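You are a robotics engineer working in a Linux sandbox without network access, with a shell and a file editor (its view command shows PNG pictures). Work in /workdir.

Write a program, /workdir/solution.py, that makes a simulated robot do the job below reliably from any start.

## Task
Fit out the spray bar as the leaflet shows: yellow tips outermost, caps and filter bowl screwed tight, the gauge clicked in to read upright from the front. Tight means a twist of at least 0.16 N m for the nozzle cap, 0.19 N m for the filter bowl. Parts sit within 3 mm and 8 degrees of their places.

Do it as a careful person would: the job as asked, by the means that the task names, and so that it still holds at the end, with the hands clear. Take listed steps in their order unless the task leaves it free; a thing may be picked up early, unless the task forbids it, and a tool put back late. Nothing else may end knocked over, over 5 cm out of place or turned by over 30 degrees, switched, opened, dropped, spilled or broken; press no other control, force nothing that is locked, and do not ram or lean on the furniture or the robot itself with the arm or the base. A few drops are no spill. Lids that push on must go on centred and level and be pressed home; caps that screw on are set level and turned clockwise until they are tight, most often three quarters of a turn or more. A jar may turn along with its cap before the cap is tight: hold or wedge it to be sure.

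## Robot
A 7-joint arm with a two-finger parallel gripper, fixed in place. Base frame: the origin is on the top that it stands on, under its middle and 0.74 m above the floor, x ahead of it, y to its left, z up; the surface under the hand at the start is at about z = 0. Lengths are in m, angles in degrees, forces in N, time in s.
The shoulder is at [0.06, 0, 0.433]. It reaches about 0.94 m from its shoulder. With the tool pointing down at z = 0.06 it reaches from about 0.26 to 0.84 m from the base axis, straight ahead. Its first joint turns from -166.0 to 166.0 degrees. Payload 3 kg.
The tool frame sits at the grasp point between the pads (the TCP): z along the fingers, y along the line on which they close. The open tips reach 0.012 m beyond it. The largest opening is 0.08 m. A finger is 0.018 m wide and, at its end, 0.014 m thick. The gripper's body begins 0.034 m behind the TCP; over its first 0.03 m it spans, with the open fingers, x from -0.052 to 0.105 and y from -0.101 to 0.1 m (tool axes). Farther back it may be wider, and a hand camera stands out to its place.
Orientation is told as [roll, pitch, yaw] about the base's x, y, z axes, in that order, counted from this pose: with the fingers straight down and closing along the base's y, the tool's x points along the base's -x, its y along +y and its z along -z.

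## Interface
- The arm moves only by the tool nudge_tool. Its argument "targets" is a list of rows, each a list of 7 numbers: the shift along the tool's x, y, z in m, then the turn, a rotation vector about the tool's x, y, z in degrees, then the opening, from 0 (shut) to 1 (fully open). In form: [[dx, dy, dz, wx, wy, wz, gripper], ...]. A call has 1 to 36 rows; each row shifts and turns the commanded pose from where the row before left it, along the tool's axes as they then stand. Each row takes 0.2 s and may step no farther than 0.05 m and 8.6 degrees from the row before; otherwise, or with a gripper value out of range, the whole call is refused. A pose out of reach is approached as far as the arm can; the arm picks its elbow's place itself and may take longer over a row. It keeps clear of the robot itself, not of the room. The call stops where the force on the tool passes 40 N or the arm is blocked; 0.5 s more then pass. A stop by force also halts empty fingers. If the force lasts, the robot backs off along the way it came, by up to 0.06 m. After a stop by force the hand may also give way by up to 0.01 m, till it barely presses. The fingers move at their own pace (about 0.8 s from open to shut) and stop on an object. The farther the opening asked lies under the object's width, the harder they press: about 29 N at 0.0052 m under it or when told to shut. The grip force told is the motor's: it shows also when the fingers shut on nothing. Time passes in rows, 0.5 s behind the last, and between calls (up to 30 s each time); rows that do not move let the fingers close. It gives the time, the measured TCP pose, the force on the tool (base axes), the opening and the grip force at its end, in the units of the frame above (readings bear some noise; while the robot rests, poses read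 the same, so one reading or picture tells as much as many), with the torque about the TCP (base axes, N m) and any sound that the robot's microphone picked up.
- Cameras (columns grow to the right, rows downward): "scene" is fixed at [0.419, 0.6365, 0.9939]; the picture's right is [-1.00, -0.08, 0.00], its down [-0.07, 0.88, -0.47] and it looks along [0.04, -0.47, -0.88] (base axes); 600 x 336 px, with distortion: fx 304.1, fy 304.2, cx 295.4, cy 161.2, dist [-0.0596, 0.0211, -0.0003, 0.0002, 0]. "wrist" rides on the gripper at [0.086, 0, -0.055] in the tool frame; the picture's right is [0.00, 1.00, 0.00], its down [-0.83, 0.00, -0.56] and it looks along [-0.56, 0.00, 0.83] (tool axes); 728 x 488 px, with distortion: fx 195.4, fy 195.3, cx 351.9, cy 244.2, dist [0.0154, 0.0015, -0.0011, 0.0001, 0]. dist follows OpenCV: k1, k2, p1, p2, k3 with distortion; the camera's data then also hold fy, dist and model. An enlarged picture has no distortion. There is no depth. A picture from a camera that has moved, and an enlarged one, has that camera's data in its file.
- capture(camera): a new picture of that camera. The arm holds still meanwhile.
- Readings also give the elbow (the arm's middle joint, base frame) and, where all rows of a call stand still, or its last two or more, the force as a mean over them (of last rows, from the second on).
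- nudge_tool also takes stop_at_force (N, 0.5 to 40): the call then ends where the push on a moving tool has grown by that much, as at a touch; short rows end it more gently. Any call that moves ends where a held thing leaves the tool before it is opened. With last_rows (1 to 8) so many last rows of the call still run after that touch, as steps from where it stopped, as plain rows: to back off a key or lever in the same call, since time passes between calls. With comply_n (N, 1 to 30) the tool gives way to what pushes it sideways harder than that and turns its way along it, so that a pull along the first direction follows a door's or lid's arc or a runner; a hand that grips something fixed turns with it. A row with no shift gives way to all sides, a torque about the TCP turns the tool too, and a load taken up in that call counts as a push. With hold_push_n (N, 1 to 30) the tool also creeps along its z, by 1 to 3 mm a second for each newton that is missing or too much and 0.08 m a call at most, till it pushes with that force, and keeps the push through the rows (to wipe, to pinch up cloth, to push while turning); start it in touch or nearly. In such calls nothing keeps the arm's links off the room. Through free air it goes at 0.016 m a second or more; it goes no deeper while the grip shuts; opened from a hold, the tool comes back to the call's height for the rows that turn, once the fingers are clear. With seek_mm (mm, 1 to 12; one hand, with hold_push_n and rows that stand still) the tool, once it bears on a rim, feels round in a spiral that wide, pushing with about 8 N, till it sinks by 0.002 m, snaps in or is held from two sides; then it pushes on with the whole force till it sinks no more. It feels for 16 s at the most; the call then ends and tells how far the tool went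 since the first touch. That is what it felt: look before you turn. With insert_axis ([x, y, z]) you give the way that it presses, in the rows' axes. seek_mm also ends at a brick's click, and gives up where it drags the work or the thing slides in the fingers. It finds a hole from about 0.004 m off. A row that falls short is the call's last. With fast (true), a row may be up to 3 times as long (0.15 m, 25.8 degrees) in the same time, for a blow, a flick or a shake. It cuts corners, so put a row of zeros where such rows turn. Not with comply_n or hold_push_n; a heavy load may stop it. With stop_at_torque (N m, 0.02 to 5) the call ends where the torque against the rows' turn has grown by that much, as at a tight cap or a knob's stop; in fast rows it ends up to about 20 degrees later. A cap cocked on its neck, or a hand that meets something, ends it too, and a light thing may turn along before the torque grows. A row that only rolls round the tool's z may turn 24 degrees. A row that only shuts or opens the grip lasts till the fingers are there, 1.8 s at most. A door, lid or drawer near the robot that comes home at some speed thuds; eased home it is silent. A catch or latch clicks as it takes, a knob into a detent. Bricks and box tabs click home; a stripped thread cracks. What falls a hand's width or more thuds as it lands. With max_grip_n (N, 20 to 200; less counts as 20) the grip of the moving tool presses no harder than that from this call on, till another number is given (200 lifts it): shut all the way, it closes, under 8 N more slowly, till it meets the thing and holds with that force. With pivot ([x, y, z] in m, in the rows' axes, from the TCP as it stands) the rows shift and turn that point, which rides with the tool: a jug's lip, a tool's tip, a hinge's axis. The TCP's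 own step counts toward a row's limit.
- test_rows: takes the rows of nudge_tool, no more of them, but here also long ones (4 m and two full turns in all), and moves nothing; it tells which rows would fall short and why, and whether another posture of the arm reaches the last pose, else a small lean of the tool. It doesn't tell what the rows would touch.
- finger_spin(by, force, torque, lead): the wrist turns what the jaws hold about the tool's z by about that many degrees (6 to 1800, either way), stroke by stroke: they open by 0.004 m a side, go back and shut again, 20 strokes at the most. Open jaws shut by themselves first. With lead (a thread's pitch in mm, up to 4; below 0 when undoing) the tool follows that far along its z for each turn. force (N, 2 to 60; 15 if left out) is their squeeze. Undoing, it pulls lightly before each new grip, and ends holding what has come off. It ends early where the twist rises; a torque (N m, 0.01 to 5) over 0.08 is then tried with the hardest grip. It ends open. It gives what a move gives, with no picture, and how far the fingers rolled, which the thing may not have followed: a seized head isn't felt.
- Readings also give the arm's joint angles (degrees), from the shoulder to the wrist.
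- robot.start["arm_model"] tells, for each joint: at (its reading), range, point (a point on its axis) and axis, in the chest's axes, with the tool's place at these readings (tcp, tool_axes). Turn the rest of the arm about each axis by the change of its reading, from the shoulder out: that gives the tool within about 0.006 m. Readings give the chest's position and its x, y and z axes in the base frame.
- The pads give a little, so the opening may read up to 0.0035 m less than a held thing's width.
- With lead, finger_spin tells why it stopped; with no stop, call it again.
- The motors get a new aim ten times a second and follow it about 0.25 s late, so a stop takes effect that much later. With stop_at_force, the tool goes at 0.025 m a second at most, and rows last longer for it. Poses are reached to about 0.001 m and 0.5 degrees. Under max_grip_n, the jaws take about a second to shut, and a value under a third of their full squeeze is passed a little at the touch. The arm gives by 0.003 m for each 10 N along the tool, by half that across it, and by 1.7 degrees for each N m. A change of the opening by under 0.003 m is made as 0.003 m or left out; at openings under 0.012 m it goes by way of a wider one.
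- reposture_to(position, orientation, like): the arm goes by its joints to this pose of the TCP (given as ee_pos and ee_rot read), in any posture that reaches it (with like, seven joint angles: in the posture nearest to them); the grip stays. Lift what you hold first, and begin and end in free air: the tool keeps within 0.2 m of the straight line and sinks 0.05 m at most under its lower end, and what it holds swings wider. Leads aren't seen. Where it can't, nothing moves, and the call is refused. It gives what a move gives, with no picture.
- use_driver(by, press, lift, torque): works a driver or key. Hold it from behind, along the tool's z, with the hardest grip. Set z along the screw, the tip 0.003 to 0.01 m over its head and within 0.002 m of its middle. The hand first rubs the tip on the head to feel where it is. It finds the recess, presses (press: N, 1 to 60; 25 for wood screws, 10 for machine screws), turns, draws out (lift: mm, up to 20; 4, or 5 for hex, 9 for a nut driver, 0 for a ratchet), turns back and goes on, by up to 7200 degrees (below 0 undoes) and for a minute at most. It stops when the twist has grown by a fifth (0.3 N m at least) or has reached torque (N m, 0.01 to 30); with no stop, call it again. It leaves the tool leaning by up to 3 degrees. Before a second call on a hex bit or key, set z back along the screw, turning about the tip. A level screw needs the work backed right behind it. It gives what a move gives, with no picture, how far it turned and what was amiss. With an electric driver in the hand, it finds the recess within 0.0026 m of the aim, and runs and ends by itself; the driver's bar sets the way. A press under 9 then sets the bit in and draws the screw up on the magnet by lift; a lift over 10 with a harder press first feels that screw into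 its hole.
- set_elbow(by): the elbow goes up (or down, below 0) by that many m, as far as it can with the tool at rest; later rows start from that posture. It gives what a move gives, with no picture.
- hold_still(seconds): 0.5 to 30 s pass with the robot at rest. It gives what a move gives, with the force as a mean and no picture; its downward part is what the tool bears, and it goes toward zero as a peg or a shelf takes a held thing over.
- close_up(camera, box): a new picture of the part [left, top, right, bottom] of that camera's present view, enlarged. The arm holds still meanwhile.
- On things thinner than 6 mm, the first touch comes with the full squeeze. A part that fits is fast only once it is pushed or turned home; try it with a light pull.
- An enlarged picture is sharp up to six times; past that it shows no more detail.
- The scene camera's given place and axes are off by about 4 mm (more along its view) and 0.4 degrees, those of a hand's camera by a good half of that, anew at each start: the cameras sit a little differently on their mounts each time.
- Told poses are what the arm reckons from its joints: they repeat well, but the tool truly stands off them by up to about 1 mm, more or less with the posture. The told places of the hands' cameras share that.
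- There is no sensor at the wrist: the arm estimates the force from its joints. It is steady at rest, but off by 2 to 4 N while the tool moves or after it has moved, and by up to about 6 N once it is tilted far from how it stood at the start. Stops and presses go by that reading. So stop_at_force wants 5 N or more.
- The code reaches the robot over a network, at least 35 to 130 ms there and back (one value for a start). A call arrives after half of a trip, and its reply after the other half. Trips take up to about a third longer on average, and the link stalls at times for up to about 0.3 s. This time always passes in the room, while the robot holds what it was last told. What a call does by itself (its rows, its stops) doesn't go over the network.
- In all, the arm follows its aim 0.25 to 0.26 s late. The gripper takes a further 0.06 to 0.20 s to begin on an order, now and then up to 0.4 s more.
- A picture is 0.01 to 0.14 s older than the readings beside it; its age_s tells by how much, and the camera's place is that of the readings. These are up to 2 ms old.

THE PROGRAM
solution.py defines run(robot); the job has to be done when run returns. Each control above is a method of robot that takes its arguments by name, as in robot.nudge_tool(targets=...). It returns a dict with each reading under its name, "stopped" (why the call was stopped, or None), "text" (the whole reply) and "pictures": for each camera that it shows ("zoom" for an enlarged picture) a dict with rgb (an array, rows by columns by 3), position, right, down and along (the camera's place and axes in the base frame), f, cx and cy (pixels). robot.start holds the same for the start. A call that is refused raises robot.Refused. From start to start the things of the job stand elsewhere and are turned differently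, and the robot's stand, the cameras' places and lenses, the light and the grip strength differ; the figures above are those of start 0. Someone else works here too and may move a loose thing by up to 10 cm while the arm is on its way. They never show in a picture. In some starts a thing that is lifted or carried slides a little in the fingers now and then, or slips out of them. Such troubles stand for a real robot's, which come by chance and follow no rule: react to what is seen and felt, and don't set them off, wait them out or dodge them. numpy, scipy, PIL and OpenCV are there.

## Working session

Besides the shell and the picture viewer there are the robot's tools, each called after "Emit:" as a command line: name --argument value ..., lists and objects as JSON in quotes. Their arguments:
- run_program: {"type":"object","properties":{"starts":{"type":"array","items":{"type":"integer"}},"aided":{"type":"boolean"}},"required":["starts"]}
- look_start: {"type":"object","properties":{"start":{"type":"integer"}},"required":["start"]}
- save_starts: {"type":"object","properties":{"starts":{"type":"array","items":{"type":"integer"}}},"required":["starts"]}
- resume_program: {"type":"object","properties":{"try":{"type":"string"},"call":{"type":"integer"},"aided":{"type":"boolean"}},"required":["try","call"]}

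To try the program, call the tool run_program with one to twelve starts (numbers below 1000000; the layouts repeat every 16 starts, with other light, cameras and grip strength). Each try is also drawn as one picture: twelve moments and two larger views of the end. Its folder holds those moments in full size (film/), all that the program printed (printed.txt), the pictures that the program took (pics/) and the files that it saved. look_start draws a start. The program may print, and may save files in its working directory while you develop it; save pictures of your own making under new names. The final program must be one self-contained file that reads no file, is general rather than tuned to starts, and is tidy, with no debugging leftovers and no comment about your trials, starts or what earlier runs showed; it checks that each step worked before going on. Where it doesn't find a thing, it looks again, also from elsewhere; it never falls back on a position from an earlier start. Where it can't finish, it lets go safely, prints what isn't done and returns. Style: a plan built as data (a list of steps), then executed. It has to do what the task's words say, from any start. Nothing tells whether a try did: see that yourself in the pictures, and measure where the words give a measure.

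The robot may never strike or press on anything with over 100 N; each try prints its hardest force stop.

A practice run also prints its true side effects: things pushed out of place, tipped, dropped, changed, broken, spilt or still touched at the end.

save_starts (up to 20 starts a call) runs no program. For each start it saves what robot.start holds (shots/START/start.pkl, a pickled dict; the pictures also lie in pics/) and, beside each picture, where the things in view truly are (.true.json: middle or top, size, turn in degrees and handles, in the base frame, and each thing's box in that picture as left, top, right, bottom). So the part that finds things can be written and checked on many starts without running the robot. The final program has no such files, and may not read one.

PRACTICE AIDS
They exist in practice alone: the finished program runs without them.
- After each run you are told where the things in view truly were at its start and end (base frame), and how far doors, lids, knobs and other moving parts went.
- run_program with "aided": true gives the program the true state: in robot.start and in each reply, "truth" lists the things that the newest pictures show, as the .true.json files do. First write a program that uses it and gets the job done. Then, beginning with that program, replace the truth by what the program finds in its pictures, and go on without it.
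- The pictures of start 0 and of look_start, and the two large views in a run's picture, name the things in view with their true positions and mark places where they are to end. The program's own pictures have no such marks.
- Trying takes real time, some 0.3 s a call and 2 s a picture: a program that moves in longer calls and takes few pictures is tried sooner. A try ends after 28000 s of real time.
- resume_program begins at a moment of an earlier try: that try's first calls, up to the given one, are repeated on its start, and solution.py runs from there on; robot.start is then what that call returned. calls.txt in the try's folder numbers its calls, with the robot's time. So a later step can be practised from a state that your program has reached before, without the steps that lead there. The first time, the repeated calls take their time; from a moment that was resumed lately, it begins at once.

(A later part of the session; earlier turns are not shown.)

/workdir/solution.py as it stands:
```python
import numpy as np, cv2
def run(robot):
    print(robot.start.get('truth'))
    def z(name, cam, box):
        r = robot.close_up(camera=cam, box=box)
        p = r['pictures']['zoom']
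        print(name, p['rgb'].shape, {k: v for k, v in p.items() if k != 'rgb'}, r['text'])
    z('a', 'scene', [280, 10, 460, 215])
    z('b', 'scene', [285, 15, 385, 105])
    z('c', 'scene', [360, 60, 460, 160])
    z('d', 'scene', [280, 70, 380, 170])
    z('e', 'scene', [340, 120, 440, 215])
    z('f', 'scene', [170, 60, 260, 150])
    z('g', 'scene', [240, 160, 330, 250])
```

View /workdir/v/a.png

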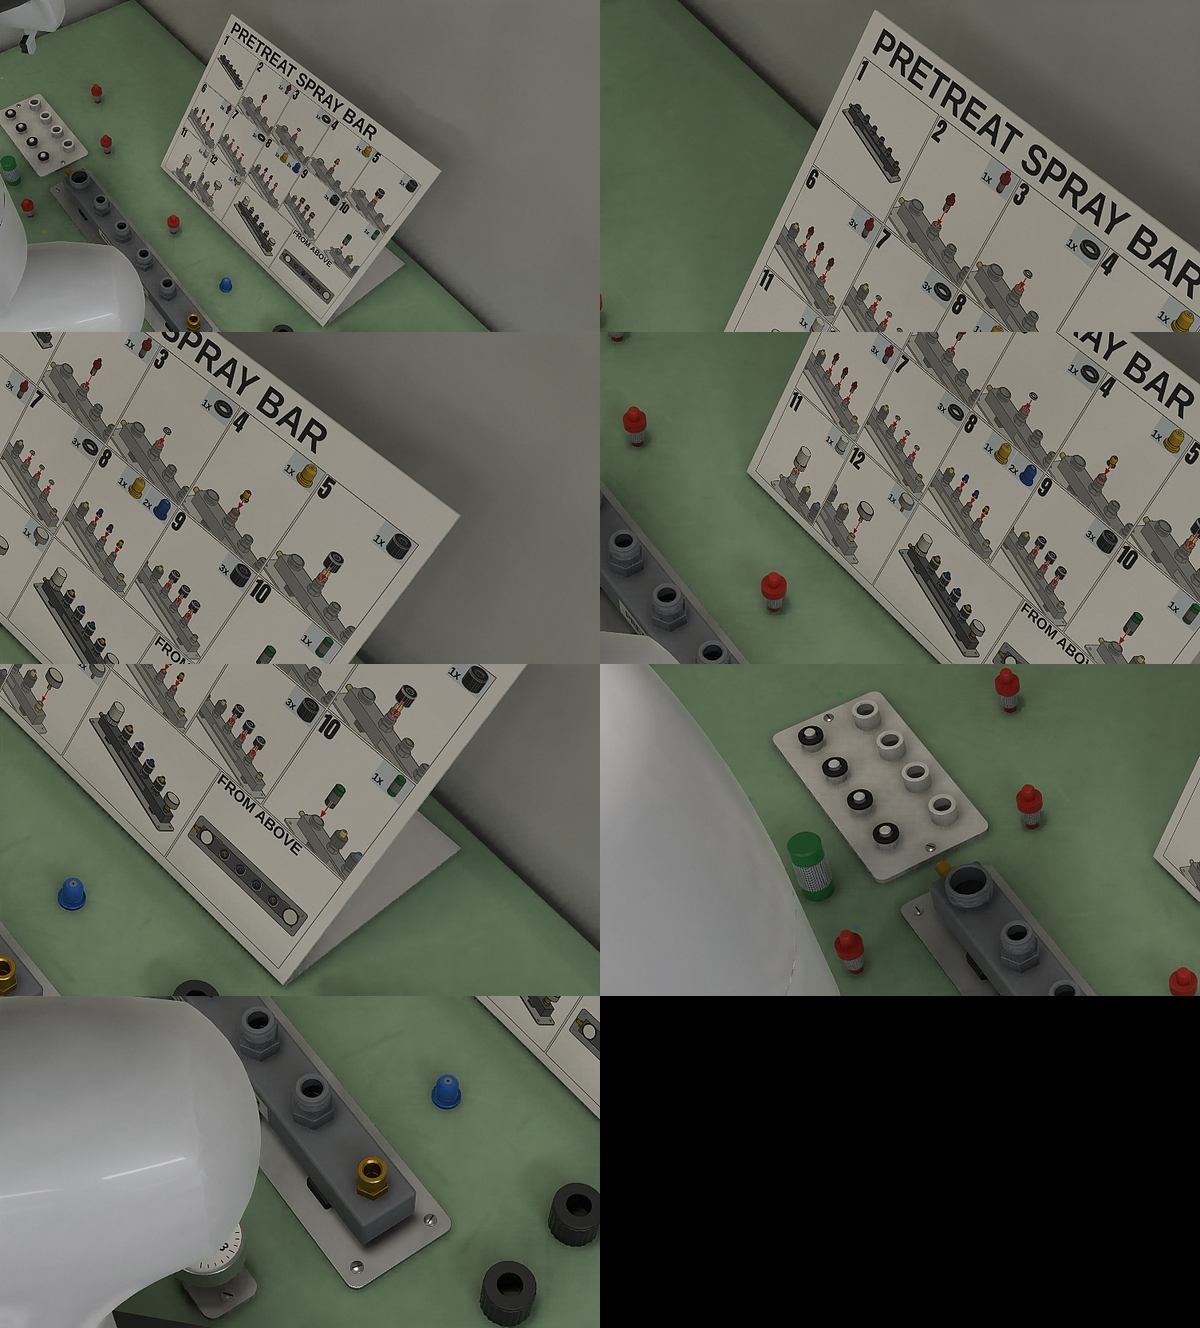

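View /workdir/runs/003_start5/film.png

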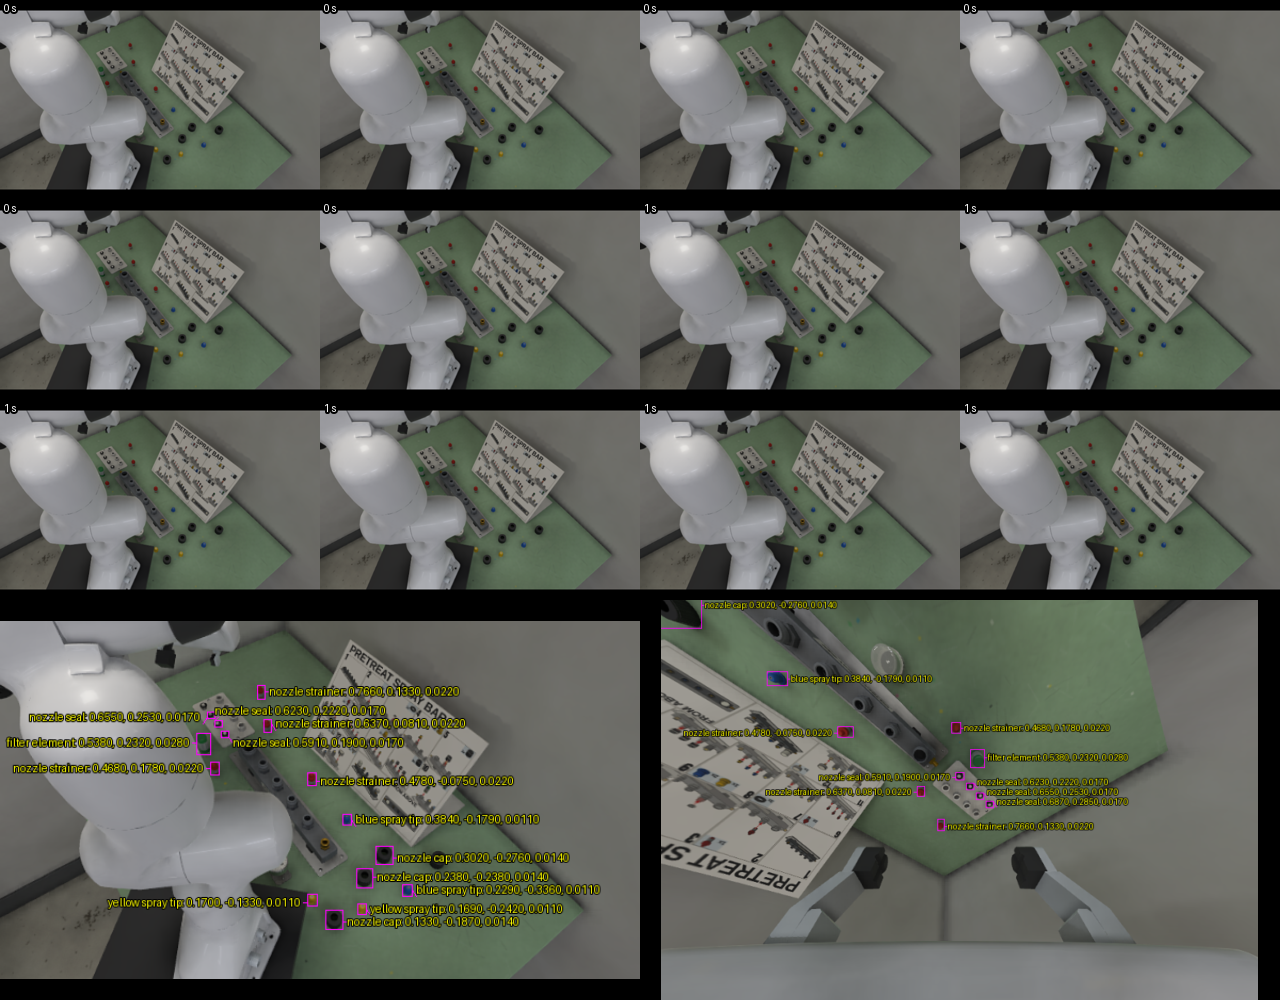

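```bash
cd /workdir && python3 -c "
import json, numpy as np
for s in range(16):
    th={}
    for c in ['scene','wrist']:
        t=json.load(open(f'shots/{s}/pics/000_{c}.true.json'))['things']
        for x in t: th[(x['name'],tuple(x['centre']))]=x
    seals=np.array([x['centre'][:2] for x in th.values() if x['name']=='nozzle seal'])
    yaw=[x['yaw'] for x in th.values() if x['name']=='nozzle seal']
    print('start',s,len(th),'seals',seals.tolist(),yaw[:1])
    a=np.radians(yaw[0]); u=np.array([np.cos(a),np.sin(a)]); v=np.array([-u[1],u[0]]); o=seals.mean(0)
    print('   base in bench', np.round([-o@u,-o@v],3))
    for x in sorted(th.values(), key=lambda x:x['name']):
        if x['name']=='nozzle seal': continue
        c=np.array(x['centre'][:2])
        print('    %-18s'%x['name'],x['centre'],'r=%.2f'%np.linalg.norm(c),'bench',np.round([(c-o)@u,(c-o)@v],3),x['size'],x['yaw'],x['tilt'])
" > v/layouts.txt; grep -E "start|base" v/layouts.txt; sed -n 1,60p v/layouts.txt; awk '{print $1,$2}' v/layouts.txt | sort | uniq -c | sort -rn | head -12
```

```text
start 0 16 seals [[0.687, 0.286], [0.655, 0.254], [0.623, 0.222], [0.591, 0.19]] [-135.0]
   base in bench [ 0.62  -0.284]
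start 1 16 seals [[0.787, -0.284], [0.742, -0.284], [0.697, -0.284], [0.652, -0.284]] [180.0]
   base in bench [ 0.72  -0.284]
start 2 15 seals [] []
start 0 16 seals [[0.687, 0.286], [0.655, 0.254], [0.623, 0.222], [0.591, 0.19]] [-135.0]
   base in bench [ 0.62  -0.284]
    blue spray tip     [0.196, -0.266, 0.011] r=0.33 bench [0.67  0.043] [0.021, 0.021, 0.022] 174.0 0
    blue spray tip     [0.175, -0.215, 0.011] r=0.28 bench [ 0.648 -0.008] [0.021, 0.021, 0.022] -165.0 0
    filter element     [0.548, 0.387, 0.028] r=0.67 bench [-0.041 -0.17 ] [0.026, 0.026, 0.056] -129.0 0
    nozzle cap         [0.24, -0.226, 0.014] r=0.33 bench [0.61  0.046] [0.034, 0.034, 0.028] -151.0 0
    nozzle cap         [0.14, -0.313, 0.014] r=0.34 bench [0.742 0.037] [0.034, 0.034, 0.028] -141.0 0
    nozzle cap         [0.372, -0.352, 0.014] r=0.51 bench [0.606 0.228] [0.034, 0.034, 0.028] -138.0 0
    nozzle cap         [0.294, -0.308, 0.014] r=0.43 bench [0.63  0.142] [0.034, 0.034, 0.028] 63.0 0
    nozzle strainer    [0.378, 0.166, 0.022] r=0.41 bench [ 0.235 -0.134] [0.021, 0.021, 0.043] 48.0 0
    nozzle strainer    [0.605, 0.024, 0.022] r=0.61 bench [0.175 0.127] [0.021, 0.021, 0.043] 160.0 0
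    nozzle strainer    [0.388, 0.233, 0.022] r=0.45 bench [ 0.181 -0.174] [0.021, 0.021, 0.043] 172.0 0
    nozzle strainer    [0.829, 0.14, 0.022] r=0.84 bench [-0.065  0.204] [0.021, 0.021, 0.043] 47.0 0
    yellow spray tip   [0.056, -0.241, 0.011] r=0.25 bench [ 0.751 -0.074] [0.021, 0.021, 0.022] -132.0 0
start 1 16 seals [[0.787, -0.284], [0.742, -0.284], [0.697, -0.284], [0.652, -0.284]] [180.0]
   base in bench [ 0.72  -0.284]
    blue spray tip     [-0.067, -0.384, 0.011] r=0.39 bench [0.786 0.1  ] [0.021, 0.021, 0.022] -167.0 0
    blue spray tip     [0.123, -0.223, 0.011] r=0.25 bench [ 0.596 -0.061] [0.021, 0.021, 0.022] -152.0 0
    filter element     [0.602, -0.348, 0.028] r=0.70 bench [0.118 0.064] [0.026, 0.026, 0.056] -172.0 0
    nozzle cap         [0.178, -0.47, 0.014] r=0.50 bench [0.542 0.186] [0.034, 0.034, 0.028] -168.0 0
    nozzle cap         [-0.008, -0.317, 0.014] r=0.32 bench [0.728 0.033] [0.034, 0.034, 0.028] 74.0 0
    nozzle cap         [0.105, -0.325, 0.014] r=0.34 bench [0.614 0.041] [0.034, 0.034, 0.028] -168.0 0
    nozzle strainer    [0.747, -0.488, 0.022] r=0.89 bench [-0.027  0.204] [0.021, 0.021, 0.043] -161.0 0
    nozzle strainer    [0.733, -0.197, 0.022] r=0.76 bench [-0.013 -0.087] [0.021, 0.021, 0.043] -104.0 0
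    nozzle strainer    [0.565, -0.183, 0.022] r=0.59 bench [ 0.155 -0.101] [0.021, 0.021, 0.043] -172.0 0
    nozzle strainer    [0.321, -0.205, 0.022] r=0.38 bench [ 0.398 -0.079] [0.021, 0.021, 0.043] 72.0 0
    yellow spray tip   [0.146, -0.166, 0.011] r=0.22 bench [ 0.574 -0.118] [0.021, 0.021, 0.022] -109.0 0
    yellow spray tip   [0.093, -0.4, 0.011] r=0.41 bench [0.626 0.116] [0.021, 0.021, 0.022] 179.0 0
start 2 15 seals [] []
      8 nozzle strainer
      7 nozzle cap
      4 blue spray
      3 yellow spray
      2 filter element
      2 base in
      1 start 2
      1 start 1
      1 start 0Traceback (most recent call last):
  File "<string>", line 11, in <module>
    a=np.radians(yaw[0]); u=np.array([np.cos(a),np.sin(a)]); v=np.array([-u[1],u[0]]); o=seals.mean(0)
                 ~~~^^^
IndexError: list index out of range
```

```bash
cd /workdir && python3 -c "
import json, numpy as np
for s in range(16):
    th={}
    for c in ['scene','wrist']:
        t=json.load(open(f'shots/{s}/pics/000_{c}.true.json'))['things']
        for x in t: th[(x['name'],tuple(x['centre']))]=x
    seals=np.array([x['centre'][:2] for x in th.values() if x['name']=='nozzle seal'])
    yaw=[x['yaw'] for x in th.values() if x['name']=='nozzle seal']
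    print('start',s,len(th),'seals',seals.tolist(),yaw[:1])
    if len(seals):
        a=np.radians(yaw[0]); u=np.array([np.cos(a),np.sin(a)]); v=np.array([-u[1],u[0]]); o=seals.mean(0)
        print('   base in bench', np.round([-o@u,-o@v],3))
    else: u=v=o=np.zeros(2)
    for x in sorted(th.values(), key=lambda x:x['name']):
        if x['name']=='nozzle seal': continue
        c=np.array(x['centre'][:2])
        print('    %-18s'%x['name'],x['centre'],'r=%.2f'%np.linalg.norm(c),'bench',np.round([(c-o)@u,(c-o)@v],3),x['size'],x['yaw'],x['tilt'], {k:v for k,v in x.items() if k not in ('name','centre','size','yaw','tilt','box','foot_top_z')} or '')
" > v/layouts.txt; grep -E "start|base" v/layouts.txt; grep -vE "start|base|nozzle (cap|strainer)|spray tip|filter element" v/layouts.txt; grep -E "start|r=0.(8|9|1|2[0-4])" v/layouts.txt | cut -c1-90; grep -v "\.0 0 $" v/layouts.txt | grep -vE "start|base"
```

```text
start 0 16 seals [[0.687, 0.286], [0.655, 0.254], [0.623, 0.222], [0.591, 0.19]] [-135.0]
   base in bench [ 0.62  -0.284]
start 1 16 seals [[0.787, -0.284], [0.742, -0.284], [0.697, -0.284], [0.652, -0.284]] [180.0]
   base in bench [ 0.72  -0.284]
start 2 15 seals [] []
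start 3 16 seals [[0.742, -0.284], [0.697, -0.284], [0.652, -0.284]] [180.0]
   base in bench [ 0.697 -0.284]
start 4 16 seals [[0.284, 0.442], [0.284, 0.397], [0.284, 0.353]] [-90.0]
   base in bench [ 0.397 -0.284]
start 5 16 seals [[0.687, 0.285], [0.655, 0.253], [0.623, 0.222], [0.591, 0.19]] [-135.0]
   base in bench [ 0.62  -0.284]
start 6 16 seals [[0.687, 0.285], [0.655, 0.253], [0.623, 0.222], [0.591, 0.19]] [-135.0]
   base in bench [ 0.62  -0.284]
start 7 16 seals [[0.284, 0.687], [0.284, 0.642], [0.284, 0.597], [0.284, 0.552]] [-90.0]
   base in bench [ 0.62  -0.284]
start 8 16 seals [[0.757, 0.427], [0.726, 0.395], [0.694, 0.363], [0.662, 0.332]] [-135.0]
   base in bench [ 0.77  -0.234]
start 9 16 seals [[0.687, 0.285], [0.655, 0.253], [0.623, 0.222], [0.591, 0.19]] [-135.0]
   base in bench [ 0.62  -0.284]
start 10 15 seals [[0.837, -0.284], [0.792, -0.284], [0.747, -0.284], [0.702, -0.284]] [180.0]
   base in bench [ 0.77  -0.284]
start 11 16 seals [[0.722, 0.321], [0.69, 0.289], [0.659, 0.257], [0.627, 0.225]] [-135.0]
   base in bench [ 0.67  -0.284]
start 12 16 seals [[0.687, 0.286], [0.655, 0.254], [0.623, 0.222], [0.591, 0.19]] [-135.0]
   base in bench [ 0.62  -0.284]
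start 13 16 seals [[0.787, -0.284], [0.742, -0.284], [0.697, -0.284], [0.652, -0.284]] [180.0]
   base in bench [ 0.72  -0.284]
start 14 16 seals [[0.758, 0.356], [0.726, 0.324], [0.694, 0.292], [0.662, 0.261]] [-135.0]
   base in bench [ 0.72  -0.284]
start 15 16 seals [[0.284, 0.687], [0.284, 0.642], [0.284, 0.597], [0.284, 0.553]] [-90.0]
   base in bench [ 0.62  -0.284]
    filter bowl        [0.193, 0.517, 0.023] r=0.55 bench [0. 0.] [0.047, 0.047, 0.061] -121.0 93 
    pressure gauge     [0.19, 0.125, 0.031] r=0.23 bench [0. 0.] [0.05, 0.05, 0.048] -90.0 0 
    filter bowl        [0.204, 0.14, 0.023] r=0.25 bench [ 0.257 -0.08 ] [0.047, 0.047, 0.061] 0.0 93 
    leaflet            [0.52, 0.122, 0.133] r=0.53 bench [0.275 0.236] [0.42, 0.193, 0.265] -90.0 0 
    filter bowl        [0.467, -0.186, 0.023] r=0.50 bench [ 0.302 -0.098] [0.047, 0.047, 0.061] -2.0 93 
    pressure gauge     [0.275, -0.19, 0.031] r=0.33 bench [ 0.494 -0.094] [0.05, 0.05, 0.048] 180.0 0 
start 0 16 seals [[0.687, 0.286], [0.655, 0.254], [0.623, 0.222], [0.591, 0.19]] [-135.0]
    nozzle strainer    [0.829, 0.14, 0.022] r=0.84 bench [-0.065  0.204] [0.021, 0.021, 0.
start 1 16 seals [[0.787, -0.284], [0.742, -0.284], [0.697, -0.284], [0.652, -0.284]] [180
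    nozzle strainer    [0.747, -0.488, 0.022] r=0.89 bench [-0.027  0.204] [0.021, 0.021, 
    yellow spray tip   [0.146, -0.166, 0.011] r=0.22 bench [ 0.574 -0.118] [0.021, 0.021, 
start 2 15 seals [] []
    blue spray tip     [0.144, -0.17, 0.011] r=0.22 bench [0. 0.] [0.021, 0.021, 0.022] -8
    nozzle cap         [0.209, -0.103, 0.014] r=0.23 bench [0. 0.] [0.034, 0.034, 0.028] -
    pressure gauge     [0.19, 0.125, 0.031] r=0.23 bench [0. 0.] [0.05, 0.05, 0.048] -90.0
    yellow spray tip   [0.155, 0.063, 0.011] r=0.17 bench [0. 0.] [0.021, 0.021, 0.022] -9
start 3 16 seals [[0.742, -0.284], [0.697, -0.284], [0.652, -0.284]] [180.0]
    filter element     [0.875, -0.185, 0.028] r=0.89 bench [-0.178 -0.099] [0.026, 0.026, 
    nozzle cap         [0.075, -0.215, 0.014] r=0.23 bench [ 0.622 -0.069] [0.034, 0.034, 
    nozzle strainer    [0.817, -0.384, 0.022] r=0.90 bench [-0.12  0.1 ] [0.021, 0.021, 0.
    yellow spray tip   [0.125, -0.167, 0.011] r=0.21 bench [ 0.572 -0.117] [0.021, 0.021, 
    yellow spray tip   [0.023, -0.238, 0.011] r=0.24 bench [ 0.674 -0.046] [0.021, 0.021, 
start 4 16 seals [[0.284, 0.442], [0.284, 0.397], [0.284, 0.353]] [-90.0]
    nozzle strainer    [0.187, 0.052, 0.022] r=0.19 bench [ 0.345 -0.097] [0.021, 0.021, 0
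start 5 16 seals [[0.687, 0.285], [0.655, 0.253], [0.623, 0.222], [0.591, 0.19]] [-135.0]
    nozzle cap         [0.133, -0.187, 0.014] r=0.23 bench [ 0.658 -0.058] [0.034, 0.034, 
    yellow spray tip   [0.17, -0.133, 0.011] r=0.22 bench [ 0.594 -0.07 ] [0.021, 0.021, 0
start 6 16 seals [[0.687, 0.285], [0.655, 0.253], [0.623, 0.222], [0.591, 0.19]] [-135.0]
    filter element     [0.788, 0.342, 0.028] r=0.86 bench [-0.179  0.031] [0.026, 0.026, 0
    nozzle cap         [0.167, -0.136, 0.014] r=0.22 bench [ 0.598 -0.07 ] [0.034, 0.034, 
    nozzle cap         [0.1, -0.197, 0.014] r=0.22 bench [ 0.688 -0.074] [0.034, 0.034, 0.
start 7 16 seals [[0.284, 0.687], [0.284, 0.642], [0.284, 0.597], [0.284, 0.552]] [-90.0]
    nozzle strainer    [0.282, 0.757, 0.022] r=0.81 bench [-0.137 -0.002] [0.021, 0.021, 0
    yellow spray tip   [0.171, 0.033, 0.011] r=0.17 bench [ 0.586 -0.113] [0.021, 0.021, 0
start 8 16 seals [[0.757, 0.427], [0.726, 0.395], [0.694, 0.363], [0.662, 0.332]] [-135.0]
    blue spray tip     [0.168, -0.051, 0.011] r=0.18 bench [ 0.687 -0.079] [0.021, 0.021, 
    nozzle cap         [0.239, 0.002, 0.014] r=0.24 bench [ 0.6   -0.066] [0.034, 0.034, 0
    nozzle strainer    [0.865, 0.172, 0.022] r=0.88 bench [0.037 0.256] [0.021, 0.021, 0.0
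start 9 16 seals [[0.687, 0.285], [0.655, 0.253], [0.623, 0.222], [0.591, 0.19]] [-135.0]
    filter element     [0.732, 0.378, 0.028] r=0.82 bench [-0.165 -0.034] [0.026, 0.026, 0
    nozzle cap         [0.149, -0.141, 0.014] r=0.21 bench [ 0.614 -0.079] [0.034, 0.034, 
    yellow spray tip   [0.083, -0.177, 0.011] r=0.20 bench [ 0.686 -0.1  ] [0.021, 0.021, 
start 10 15 seals [[0.837, -0.284], [0.792, -0.284], [0.747, -0.284], [0.702, -0.284]] [18
    nozzle strainer    [0.743, -0.45, 0.022] r=0.87 bench [0.026 0.166] [0.021, 0.021, 0.0
    nozzle strainer    [0.881, -0.231, 0.022] r=0.91 bench [-0.112 -0.053] [0.021, 0.021, 
start 11 16 seals [[0.722, 0.321], [0.69, 0.289], [0.659, 0.257], [0.627, 0.225]] [-135.0]
    nozzle cap         [0.158, -0.141, 0.014] r=0.21 bench [ 0.658 -0.072] [0.034, 0.034, 
    nozzle strainer    [0.85, 0.276, 0.022] r=0.89 bench [-0.126  0.122] [0.021, 0.021, 0.
    yellow spray tip   [0.189, -0.066, 0.011] r=0.20 bench [ 0.583 -0.104] [0.021, 0.021, 
start 12 16 seals [[0.687, 0.286], [0.655, 0.254], [0.623, 0.222], [0.591, 0.19]] [-135.0]
    blue spray tip     [0.062, -0.235, 0.011] r=0.24 bench [ 0.742 -0.074] [0.021, 0.021, 
    yellow spray tip   [0.144, -0.162, 0.011] r=0.22 bench [ 0.633 -0.067] [0.021, 0.021, 
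    yellow spray tip   [0.052, -0.169, 0.011] r=0.18 bench [ 0.703 -0.127] [0.021, 0.021, 
start 13 16 seals [[0.787, -0.284], [0.742, -0.284], [0.697, -0.284], [0.652, -0.284]] [18
    blue spray tip     [0.079, -0.195, 0.011] r=0.21 bench [ 0.641 -0.089] [0.021, 0.021, 
    nozzle strainer    [0.875, -0.194, 0.022] r=0.90 bench [-0.155 -0.09 ] [0.021, 0.021, 
start 14 16 seals [[0.758, 0.356], [0.726, 0.324], [0.694, 0.292], [0.662, 0.261]] [-135.0
start 15 16 seals [[0.284, 0.687], [0.284, 0.642], [0.284, 0.597], [0.284, 0.553]] [-90.0]
    filter element     [0.546, 0.631, 0.028] r=0.83 bench [-0.011  0.262] [0.026, 0.026, 0
    filter bowl        [0.193, 0.517, 0.023] r=0.55 bench [0. 0.] [0.047, 0.047, 0.061] -121.0 93 
    filter bowl        [0.204, 0.14, 0.023] r=0.25 bench [ 0.257 -0.08 ] [0.047, 0.047, 0.061] 0.0 93 
    nozzle strainer    [0.332, 0.234, 0.026] r=0.41 bench [0.163 0.048] [0.021, 0.021, 0.043] -70.0 1 
    filter bowl        [0.467, -0.186, 0.023] r=0.50 bench [ 0.302 -0.098] [0.047, 0.047, 0.061] -2.0 93 
```

```bash
cd /workdir
cat > tools.py <<'EOF'
import numpy as np, cv2, json, pickle
def load(png):
    c=json.load(open(png[:-4]+'.json')); c={k:(np.array(v) if isinstance(v,list) else v) for k,v in c.items()}
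    c['rgb']=cv2.imread(png)[:,:,::-1].copy(); return c
def proj(c,P):
    P=np.asarray(P,float); d=P-c['position']
    x=d@c['right']/(d@c['along']); y=d@c['down']/(d@c['along'])
    if 'dist' in c:
        k1,k2,p1,p2,k3=c['dist']; r2=x*x+y*y; g=1+k1*r2+k2*r2*r2+k3*r2**3
        x,y=x*g+2*p1*x*y+p2*(r2+2*x*x), y*g+p1*(r2+2*y*y)+2*p2*x*y
    return np.stack([c['cx']+c['f']*x,c['cy']+c.get('fy',c['f'])*y],-1)
def ray(c,uv):
    uv=np.asarray(uv,float).reshape(-1,1,2)
    K=np.array([[c['f'],0,c['cx']],[0,c.get('fy',c['f']),c['cy']],[0,0,1]])
    n=cv2.undistortPoints(uv,K,np.array(c.get('dist',[0,0,0,0,0]),float)).reshape(-1,2)
    return n[:,:1]*c['right']+n[:,1:]*c['down']+c['along']
def onz(c,uv,z):
    d=ray(c,uv); return c['position']+d*((z-c['position'][2])/d[:,2:3])
def ortho(c,x0,x1,y0,y1,z,res):
    xs=np.arange(x1,x0,-res); ys=np.arange(y1,y0,-res)
    Y,X=np.meshgrid(ys,xs); P=np.stack([X,Y,np.full_like(X,z)],-1)
    uv=proj(c,P).astype(np.float32); uv[(P-c['position'])@c['along']<0.02]=-1
    return cv2.remap(c['rgb'],uv[...,0],uv[...,1],cv2.INTER_CUBIC)
def save(fn,rgb): cv2.imwrite(fn,np.ascontiguousarray(rgb[:,:,::-1]))
def montage(ims,n,fn):
    h=max(i.shape[0] for i in ims); w=max(i.shape[1] for i in ims)
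    rows=(len(ims)+n-1)//n; o=np.zeros((rows*h,n*w,3),np.uint8)
    for k,i in enumerate(ims): o[k//n*h:k//n*h+i.shape[0],k%n*w:k%n*w+i.shape[1]]=i
    save(fn,o)
EOF
python3 -c "
from tools import *
ims=[]
for s in [0,8,9,12,13,15]:
    c=load(f'shots/{s}/pics/000_scene.png')
    im=ortho(c,-0.3,0.4,-0.35,0.35,0.1,0.0016)
    for g in np.arange(-0.3,0.41,0.1):
        r=int((0.4-g)/0.0016); cv2.line(im,(0,r),(999,r),(255,255,0) if abs(g)>0.01 else (255,0,0),1)
        r=int((0.35-g)/0.0016); cv2.line(im,(r,0),(r,999),(255,255,0) if abs(g)>0.01 else (255,0,0),1)
    for t in json.load(open(f'shots/{s}/pics/000_scene.true.json'))['things']:
        x,y,_=t['centre']; cv2.circle(im,(int((0.35-y)/0.0016),int((0.4-x)/0.0016)),6,(255,0,255),2)
    ims.append(im)
montage(ims,3,'v/a.png')
"
```

```text
(no output)
```

View /workdir/v/a.png

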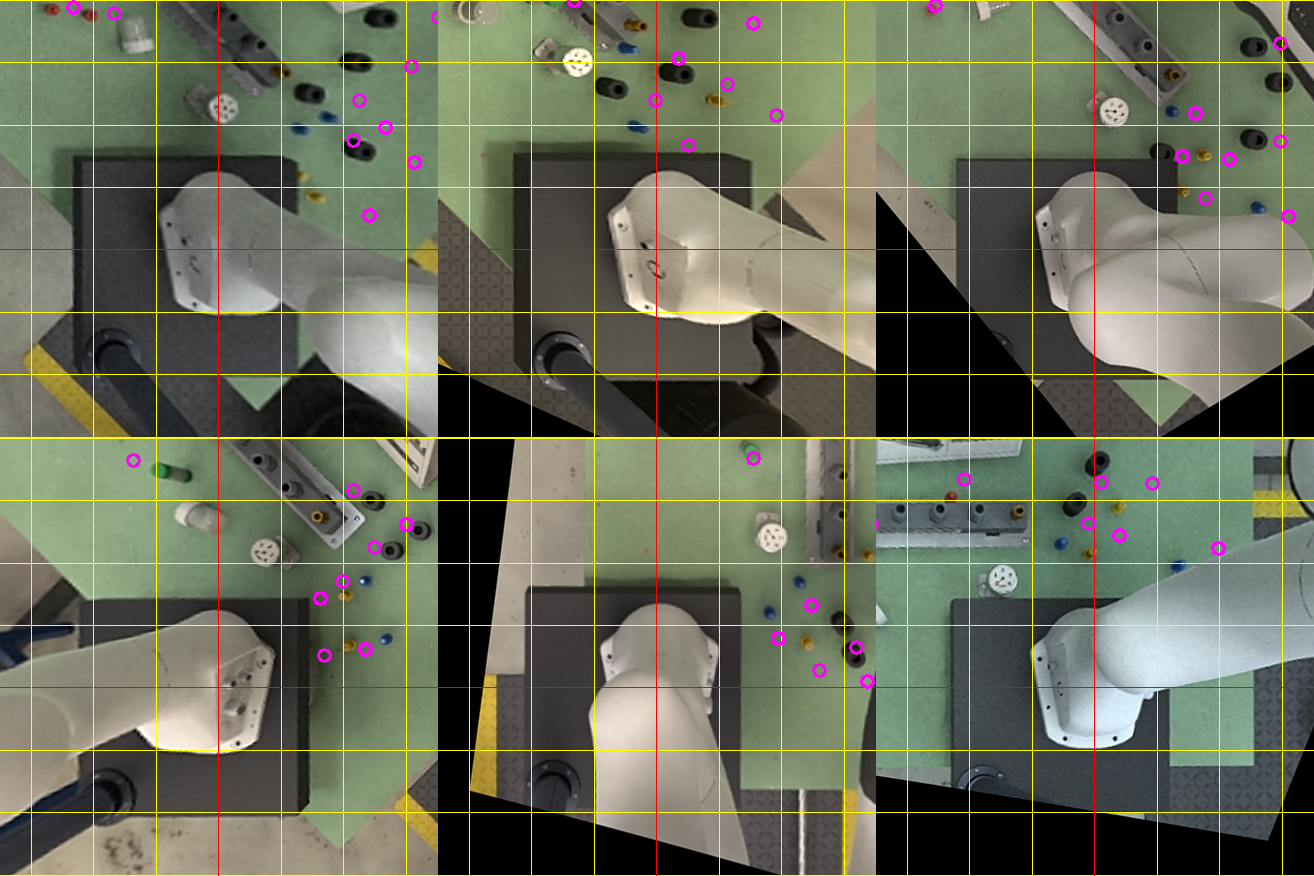

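```bash
cd /workdir && cat > exlib.py <<'EOF'
import numpy as np, cv2
from scipy.spatial.transform import Rotation as Rot
R0 = np.diag([-1., 1., -1.])
def toolR(yaw, tilt=0., roll=0.):
    """yaw: heading of tool -x (camera looks that way); tilt>0: fingers lean along the heading."""
    return Rot.from_euler('ZYX', [yaw, -tilt, roll], degrees=True).as_matrix() @ R0
class Arm:
    def __init__(s, robot):
        s.r = robot; s.g = 1.0; s.take(robot.start)
    def take(s, r):
        s.last = r
        s.p = np.array(r['ee_pos']); s.R = Rot.from_euler('xyz', r['ee_rot'], degrees=True).as_matrix() @ R0
        return r
    def rows(s, p, R, g, step=0.045, turn=8.):
        rv = Rot.from_matrix(s.R.T @ R).as_rotvec(degrees=True)
        n = int(max(1, np.ceil(np.linalg.norm(p - s.p) / step), np.ceil(np.linalg.norm(rv) / turn)))
        out = []; C = s.R
        for i in range(n):
            out.append([*(C.T @ (p - s.p) / n), *(rv / n), g]); C = C @ Rot.from_rotvec(rv / n, degrees=True).as_matrix()
        return [[float(x) for x in r] for r in out]
    def move(s, p, R=None, g=None, step=0.045, turn=8., say=True, **kw):
        p = np.array(p, float); R = s.R if R is None else R
        if g is not None: s.g = g
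        rows = s.rows(p, R, s.g, step, turn)
        for i in range(0, len(rows), 36):
            r = s.take(s.r.nudge_tool(targets=rows[i:i + 36], **kw))
            if r['stopped']: break
        if say: print('move', p.round(4), 'err mm', ((s.p - p) * 1e3).round(1), 'deg', Rot.from_matrix(s.R @ R.T).as_rotvec(degrees=True).round(1), r['stopped'], r['joint angles'], 'F', r['ft_force'], 'gap', r['finger_gap'], r['gripper_force'], 't', r['time'])
        return r
    def shot(s, cam='wrist'):
        s.pic = s.r.capture(camera=cam)['pictures'][cam]; return s.pic
    def zoom(s, P, k=6, cam='wrist'):
        c = s.pic; d = np.array(P) - c['position']
        u = c['cx'] + c['f'] * (d @ c['right']) / (d @ c['along']); v = c['cy'] + c['f'] * (d @ c['down']) / (d @ c['along'])
        h, w = c['rgb'].shape[:2]
        u = np.clip(u, w / k / 2, w - w / k / 2); v = np.clip(v, h / k / 2, h - h / k / 2)
        return s.r.close_up(camera=cam, box=[int(u - w / k / 2), int(v - h / k / 2), int(u + w / k / 2), int(v + h / k / 2)])['pictures']['zoom']
EOF
cat > ex1.py <<'EOF'
def run(robot):
    a = Arm(robot)
    o = np.array([0.639, 0.238, 0]); u = np.array([-.7071, -.7071, 0]); v = np.array([.7071, -.7071, 0]); z = np.array([0, 0, 1.])
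    B = lambda x, y, h: o + x * u + y * v + h * z
    r = a.move(B(0.30, 0.03, 0.30), toolR(-45, 35))
    print(r['text'], r.keys(), r['pictures'].keys())
    a.shot()
    a.zoom(B(0.30, 0.22, 0.133), 2.0)
    for x in (0.17, 0.30, 0.43):
        for y, h in ((0.26, 0.19), (0.18, 0.07)):
            a.zoom(B(x, y, h), 5)
    a.move(B(0.30, 0.03, 0.25), toolR(-45, 0))
    a.shot()
    for x in (0.0, 0.15, 0.30, 0.48):
        a.move(B(x, 0.04, 0.11), toolR(-45, 0))
        a.shot()
        a.zoom(B(x, 0.02, 0.04), 3)
    a.move(B(0.48, 0.0, 0.15), toolR(-45, 0))
    a.shot()
    a.zoom(B(0.494, -0.094, 0.04), 4)
EOF
cat exlib.py ex1.py > solution.py
```

```text
(no output)
```

Emit:
run_program --starts '[0]'

```text
start 0: the program ran to its end; ended at 15 s after 26 calls; force stops 0; side effects: none; picture: runs/004_start0/film.png
truly, at the start (base frame, m): nozzle strainer middle [0.378, 0.166, 0.022], turned 48.0 degrees; nozzle seal middle [0.687, 0.286, 0.017], turned -135.0 degrees; nozzle strainer middle [0.605, 0.024, 0.022], turned 160.0 degrees; nozzle seal middle [0.655, 0.254, 0.017], turned -135.0 degrees; blue spray tip middle [0.196, -0.266, 0.011], turned 174.0 degrees; nozzle strainer middle [0.388, 0.233, 0.022], turned 172.0 degrees; nozzle seal middle [0.623, 0.222, 0.017], turned -135.0 degrees; blue spray tip middle [0.175, -0.215, 0.011], turned -165.0 degrees; nozzle strainer middle [0.829, 0.14, 0.022], turned 47.0 degrees; nozzle seal middle [0.591, 0.19, 0.017], turned -135.0 degrees; yellow spray tip middle [0.056, -0.241, 0.011], turned -132.0 degrees; filter element middle [0.548, 0.387, 0.028], turned -129.0 degrees; nozzle cap middle [0.24, -0.226, 0.014], turned -151.0 degrees; nozzle cap middle [0.14, -0.313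, 0.014], turned -141.0 degrees; nozzle cap middle [0.372, -0.352, 0.014], turned -138.0 degrees; nozzle cap middle [0.294, -0.308, 0.014], turned 63.0 degrees
truly, at the end (base frame, m): nozzle strainer middle [0.378, 0.166, 0.022], turned 48.0 degrees; yellow spray tip middle [0.095, -0.21, 0.011], turned -103.0 degrees; nozzle strainer middle [0.605, 0.024, 0.022], turned 160.0 degrees; blue spray tip middle [0.196, -0.266, 0.011], turned 174.0 degrees; nozzle strainer middle [0.388, 0.233, 0.022], turned 172.0 degrees; blue spray tip middle [0.175, -0.215, 0.011], turned -165.0 degrees; nozzle strainer middle [0.829, 0.14, 0.022], turned 47.0 degrees; yellow spray tip middle [0.056, -0.241, 0.011], turned -132.0 degrees; filter element middle [0.548, 0.387, 0.028], turned -129.0 degrees; nozzle cap middle [0.24, -0.226, 0.014], turned -151.0 degrees; nozzle cap middle [0.14, -0.313, 0.014], turned -141.0 degrees; nozzle cap middle [0.372, -0.352, 0.014], turned -138.0 degrees; nozzle cap middle [0.294, -0.308, 0.014], turned 63.0 degrees; filter bowl middle [0.347, 0.087, 0.023], turned 11.0 degrees; pressure gauge middle [0.223, -0.046, 0.031], turned -135.0 degrees; leaflet middle [0.597, -0.207, 0.133], turned -135.0 degrees
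move [0.4481 0.0047 0.3   ] err mm [-0.1 -0.3  0. ] deg [ 0.1 -0.1 -0.3] None [-46.7, -32.0, 59.1, 170.0, -15.4, 8.0, 73.3] F [-1.3, 3.3, -1.0] gap 0.0801 0.0 t 2.2
time: 2.2
ee_pos: [0.448, 0.0044, 0.3]
ee_rot: [0.1, -35.0, -45.4]
ft_force: [-1.3, 3.3, -1.0]
torque: [-0.26, -0.14, -0.11]
finger_gap: 0.0801
gripper_force: 0.0
joint angles: [-46.7, -32.0, 59.1, 170.0, -15.4, 8.0, 73.3]
elbow: [0.021, 0.1439, 0.7231]
joints allow a turn about the tool's z of: [100.0, -320.0]
chest position: [0.0001, 0.0001, 0.433]
chest axes: [[1.0, 0.0, 0.0], [0.0, 1.0, 0.0], [0.0, 0.0, 1.0]] dict_keys(['stopped', 'text', 'time', 'ee_pos', 'ee_rot', 'ft_force', 'torque', 'finger_gap', 'gripper_force', 'joint angles', 'elbow', "joints allow a turn about the tool's z of", 'chest position', 'chest axes', 'pictures']) dict_keys([])
move [0.4481 0.0047 0.25  ] err mm [-0.3  0.4 -0.4] deg [-0.   0.1  0.4] None [-26.6, -7.4, 28.8, 158.3, 7.5, 28.6, 40.0] F [0.3, 3.7, 0.8] gap 0.0801 0.1 t 5.3
move [0.6673 0.2097 0.11  ] err mm [ 0.8 -1.5  0.9] deg [-0.2  0.1 -0. ] None [-0.5, 47.4, 20.0, 102.1, -26.3, 35.3, 80.3] F [-1.0, 1.7, 1.9] gap 0.0801 0.1 t 7.7
move [0.5612 0.1037 0.11  ] err mm [-0.2 -0.5 -0.9] deg [-0.1 -0.2  0. ] None [-9.2, 33.2, 16.8, 130.8, -29.3, 19.1, 77.8] F [-1.8, 2.9, 0.5] gap 0.0801 0.0 t 9.6
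move [ 0.4552 -0.0024  0.11  ] err mm [-0.8  0.7 -0.6] deg [ 0.1 -0.3 -0.1] None [-18.6, 23.7, 10.1, 151.3, -37.5, 6.4, 73.2] F [-1.2, 2.9, -1.1] gap 0.0801 0.1 t 11.3
move [ 0.3279 -0.1297  0.11  ] err mm [0.3 0.1 0.8] deg [ 0.1  0.1 -0.2] None [-25.5, 19.0, -12.6, 165.0, -51.4, -5.3, 59.0] F [-0.3, 1.9, -0.7] gap 0.0801 0.1 t 13.2
move [ 0.2996 -0.1014  0.15  ] err mm [0.  0.2 0.6] deg [-0.1  0.1  0.3] None [-51.2, 5.2, 12.2, 174.0, -54.3, 1.6, 60.0] F [-0.6, 1.0, 0.8] gap 0.0801 0.0 t 14.8
```

```bash
cd /workdir && ls runs/004_start0/pics | grep png | tr '\n' ' '; python3 -c "
from tools import *
import glob
fs=sorted(glob.glob('runs/004_start0/pics/*.png'))
ims=[load(f)['rgb'][::-1,::-1] for f in fs]
montage([ims[i] for i in (4,6,8,5,7,9)],2,'v/a.png')
montage([ims[i] for i in (4,6,5,7)],2,'v/a.png')
montage([ims[i] for i in (8,3,9,2)],2,'v/b.png')
montage([ims[i] for i in (12,14,16,18,20,19)],2,'v/c.png')
"
```

```text
000_scene.png 000_wrist.png 002_wrist.png 003_zoom.png 004_zoom.png 005_zoom.png 006_zoom.png 007_zoom.png 008_zoom.png 009_zoom.png 012_wrist.png 014_wrist.png 015_zoom.png 017_wrist.png 018_zoom.png 021_wrist.png 022_zoom.png 024_wrist.png 025_zoom.png 027_wrist.png 028_zoom.png 
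```

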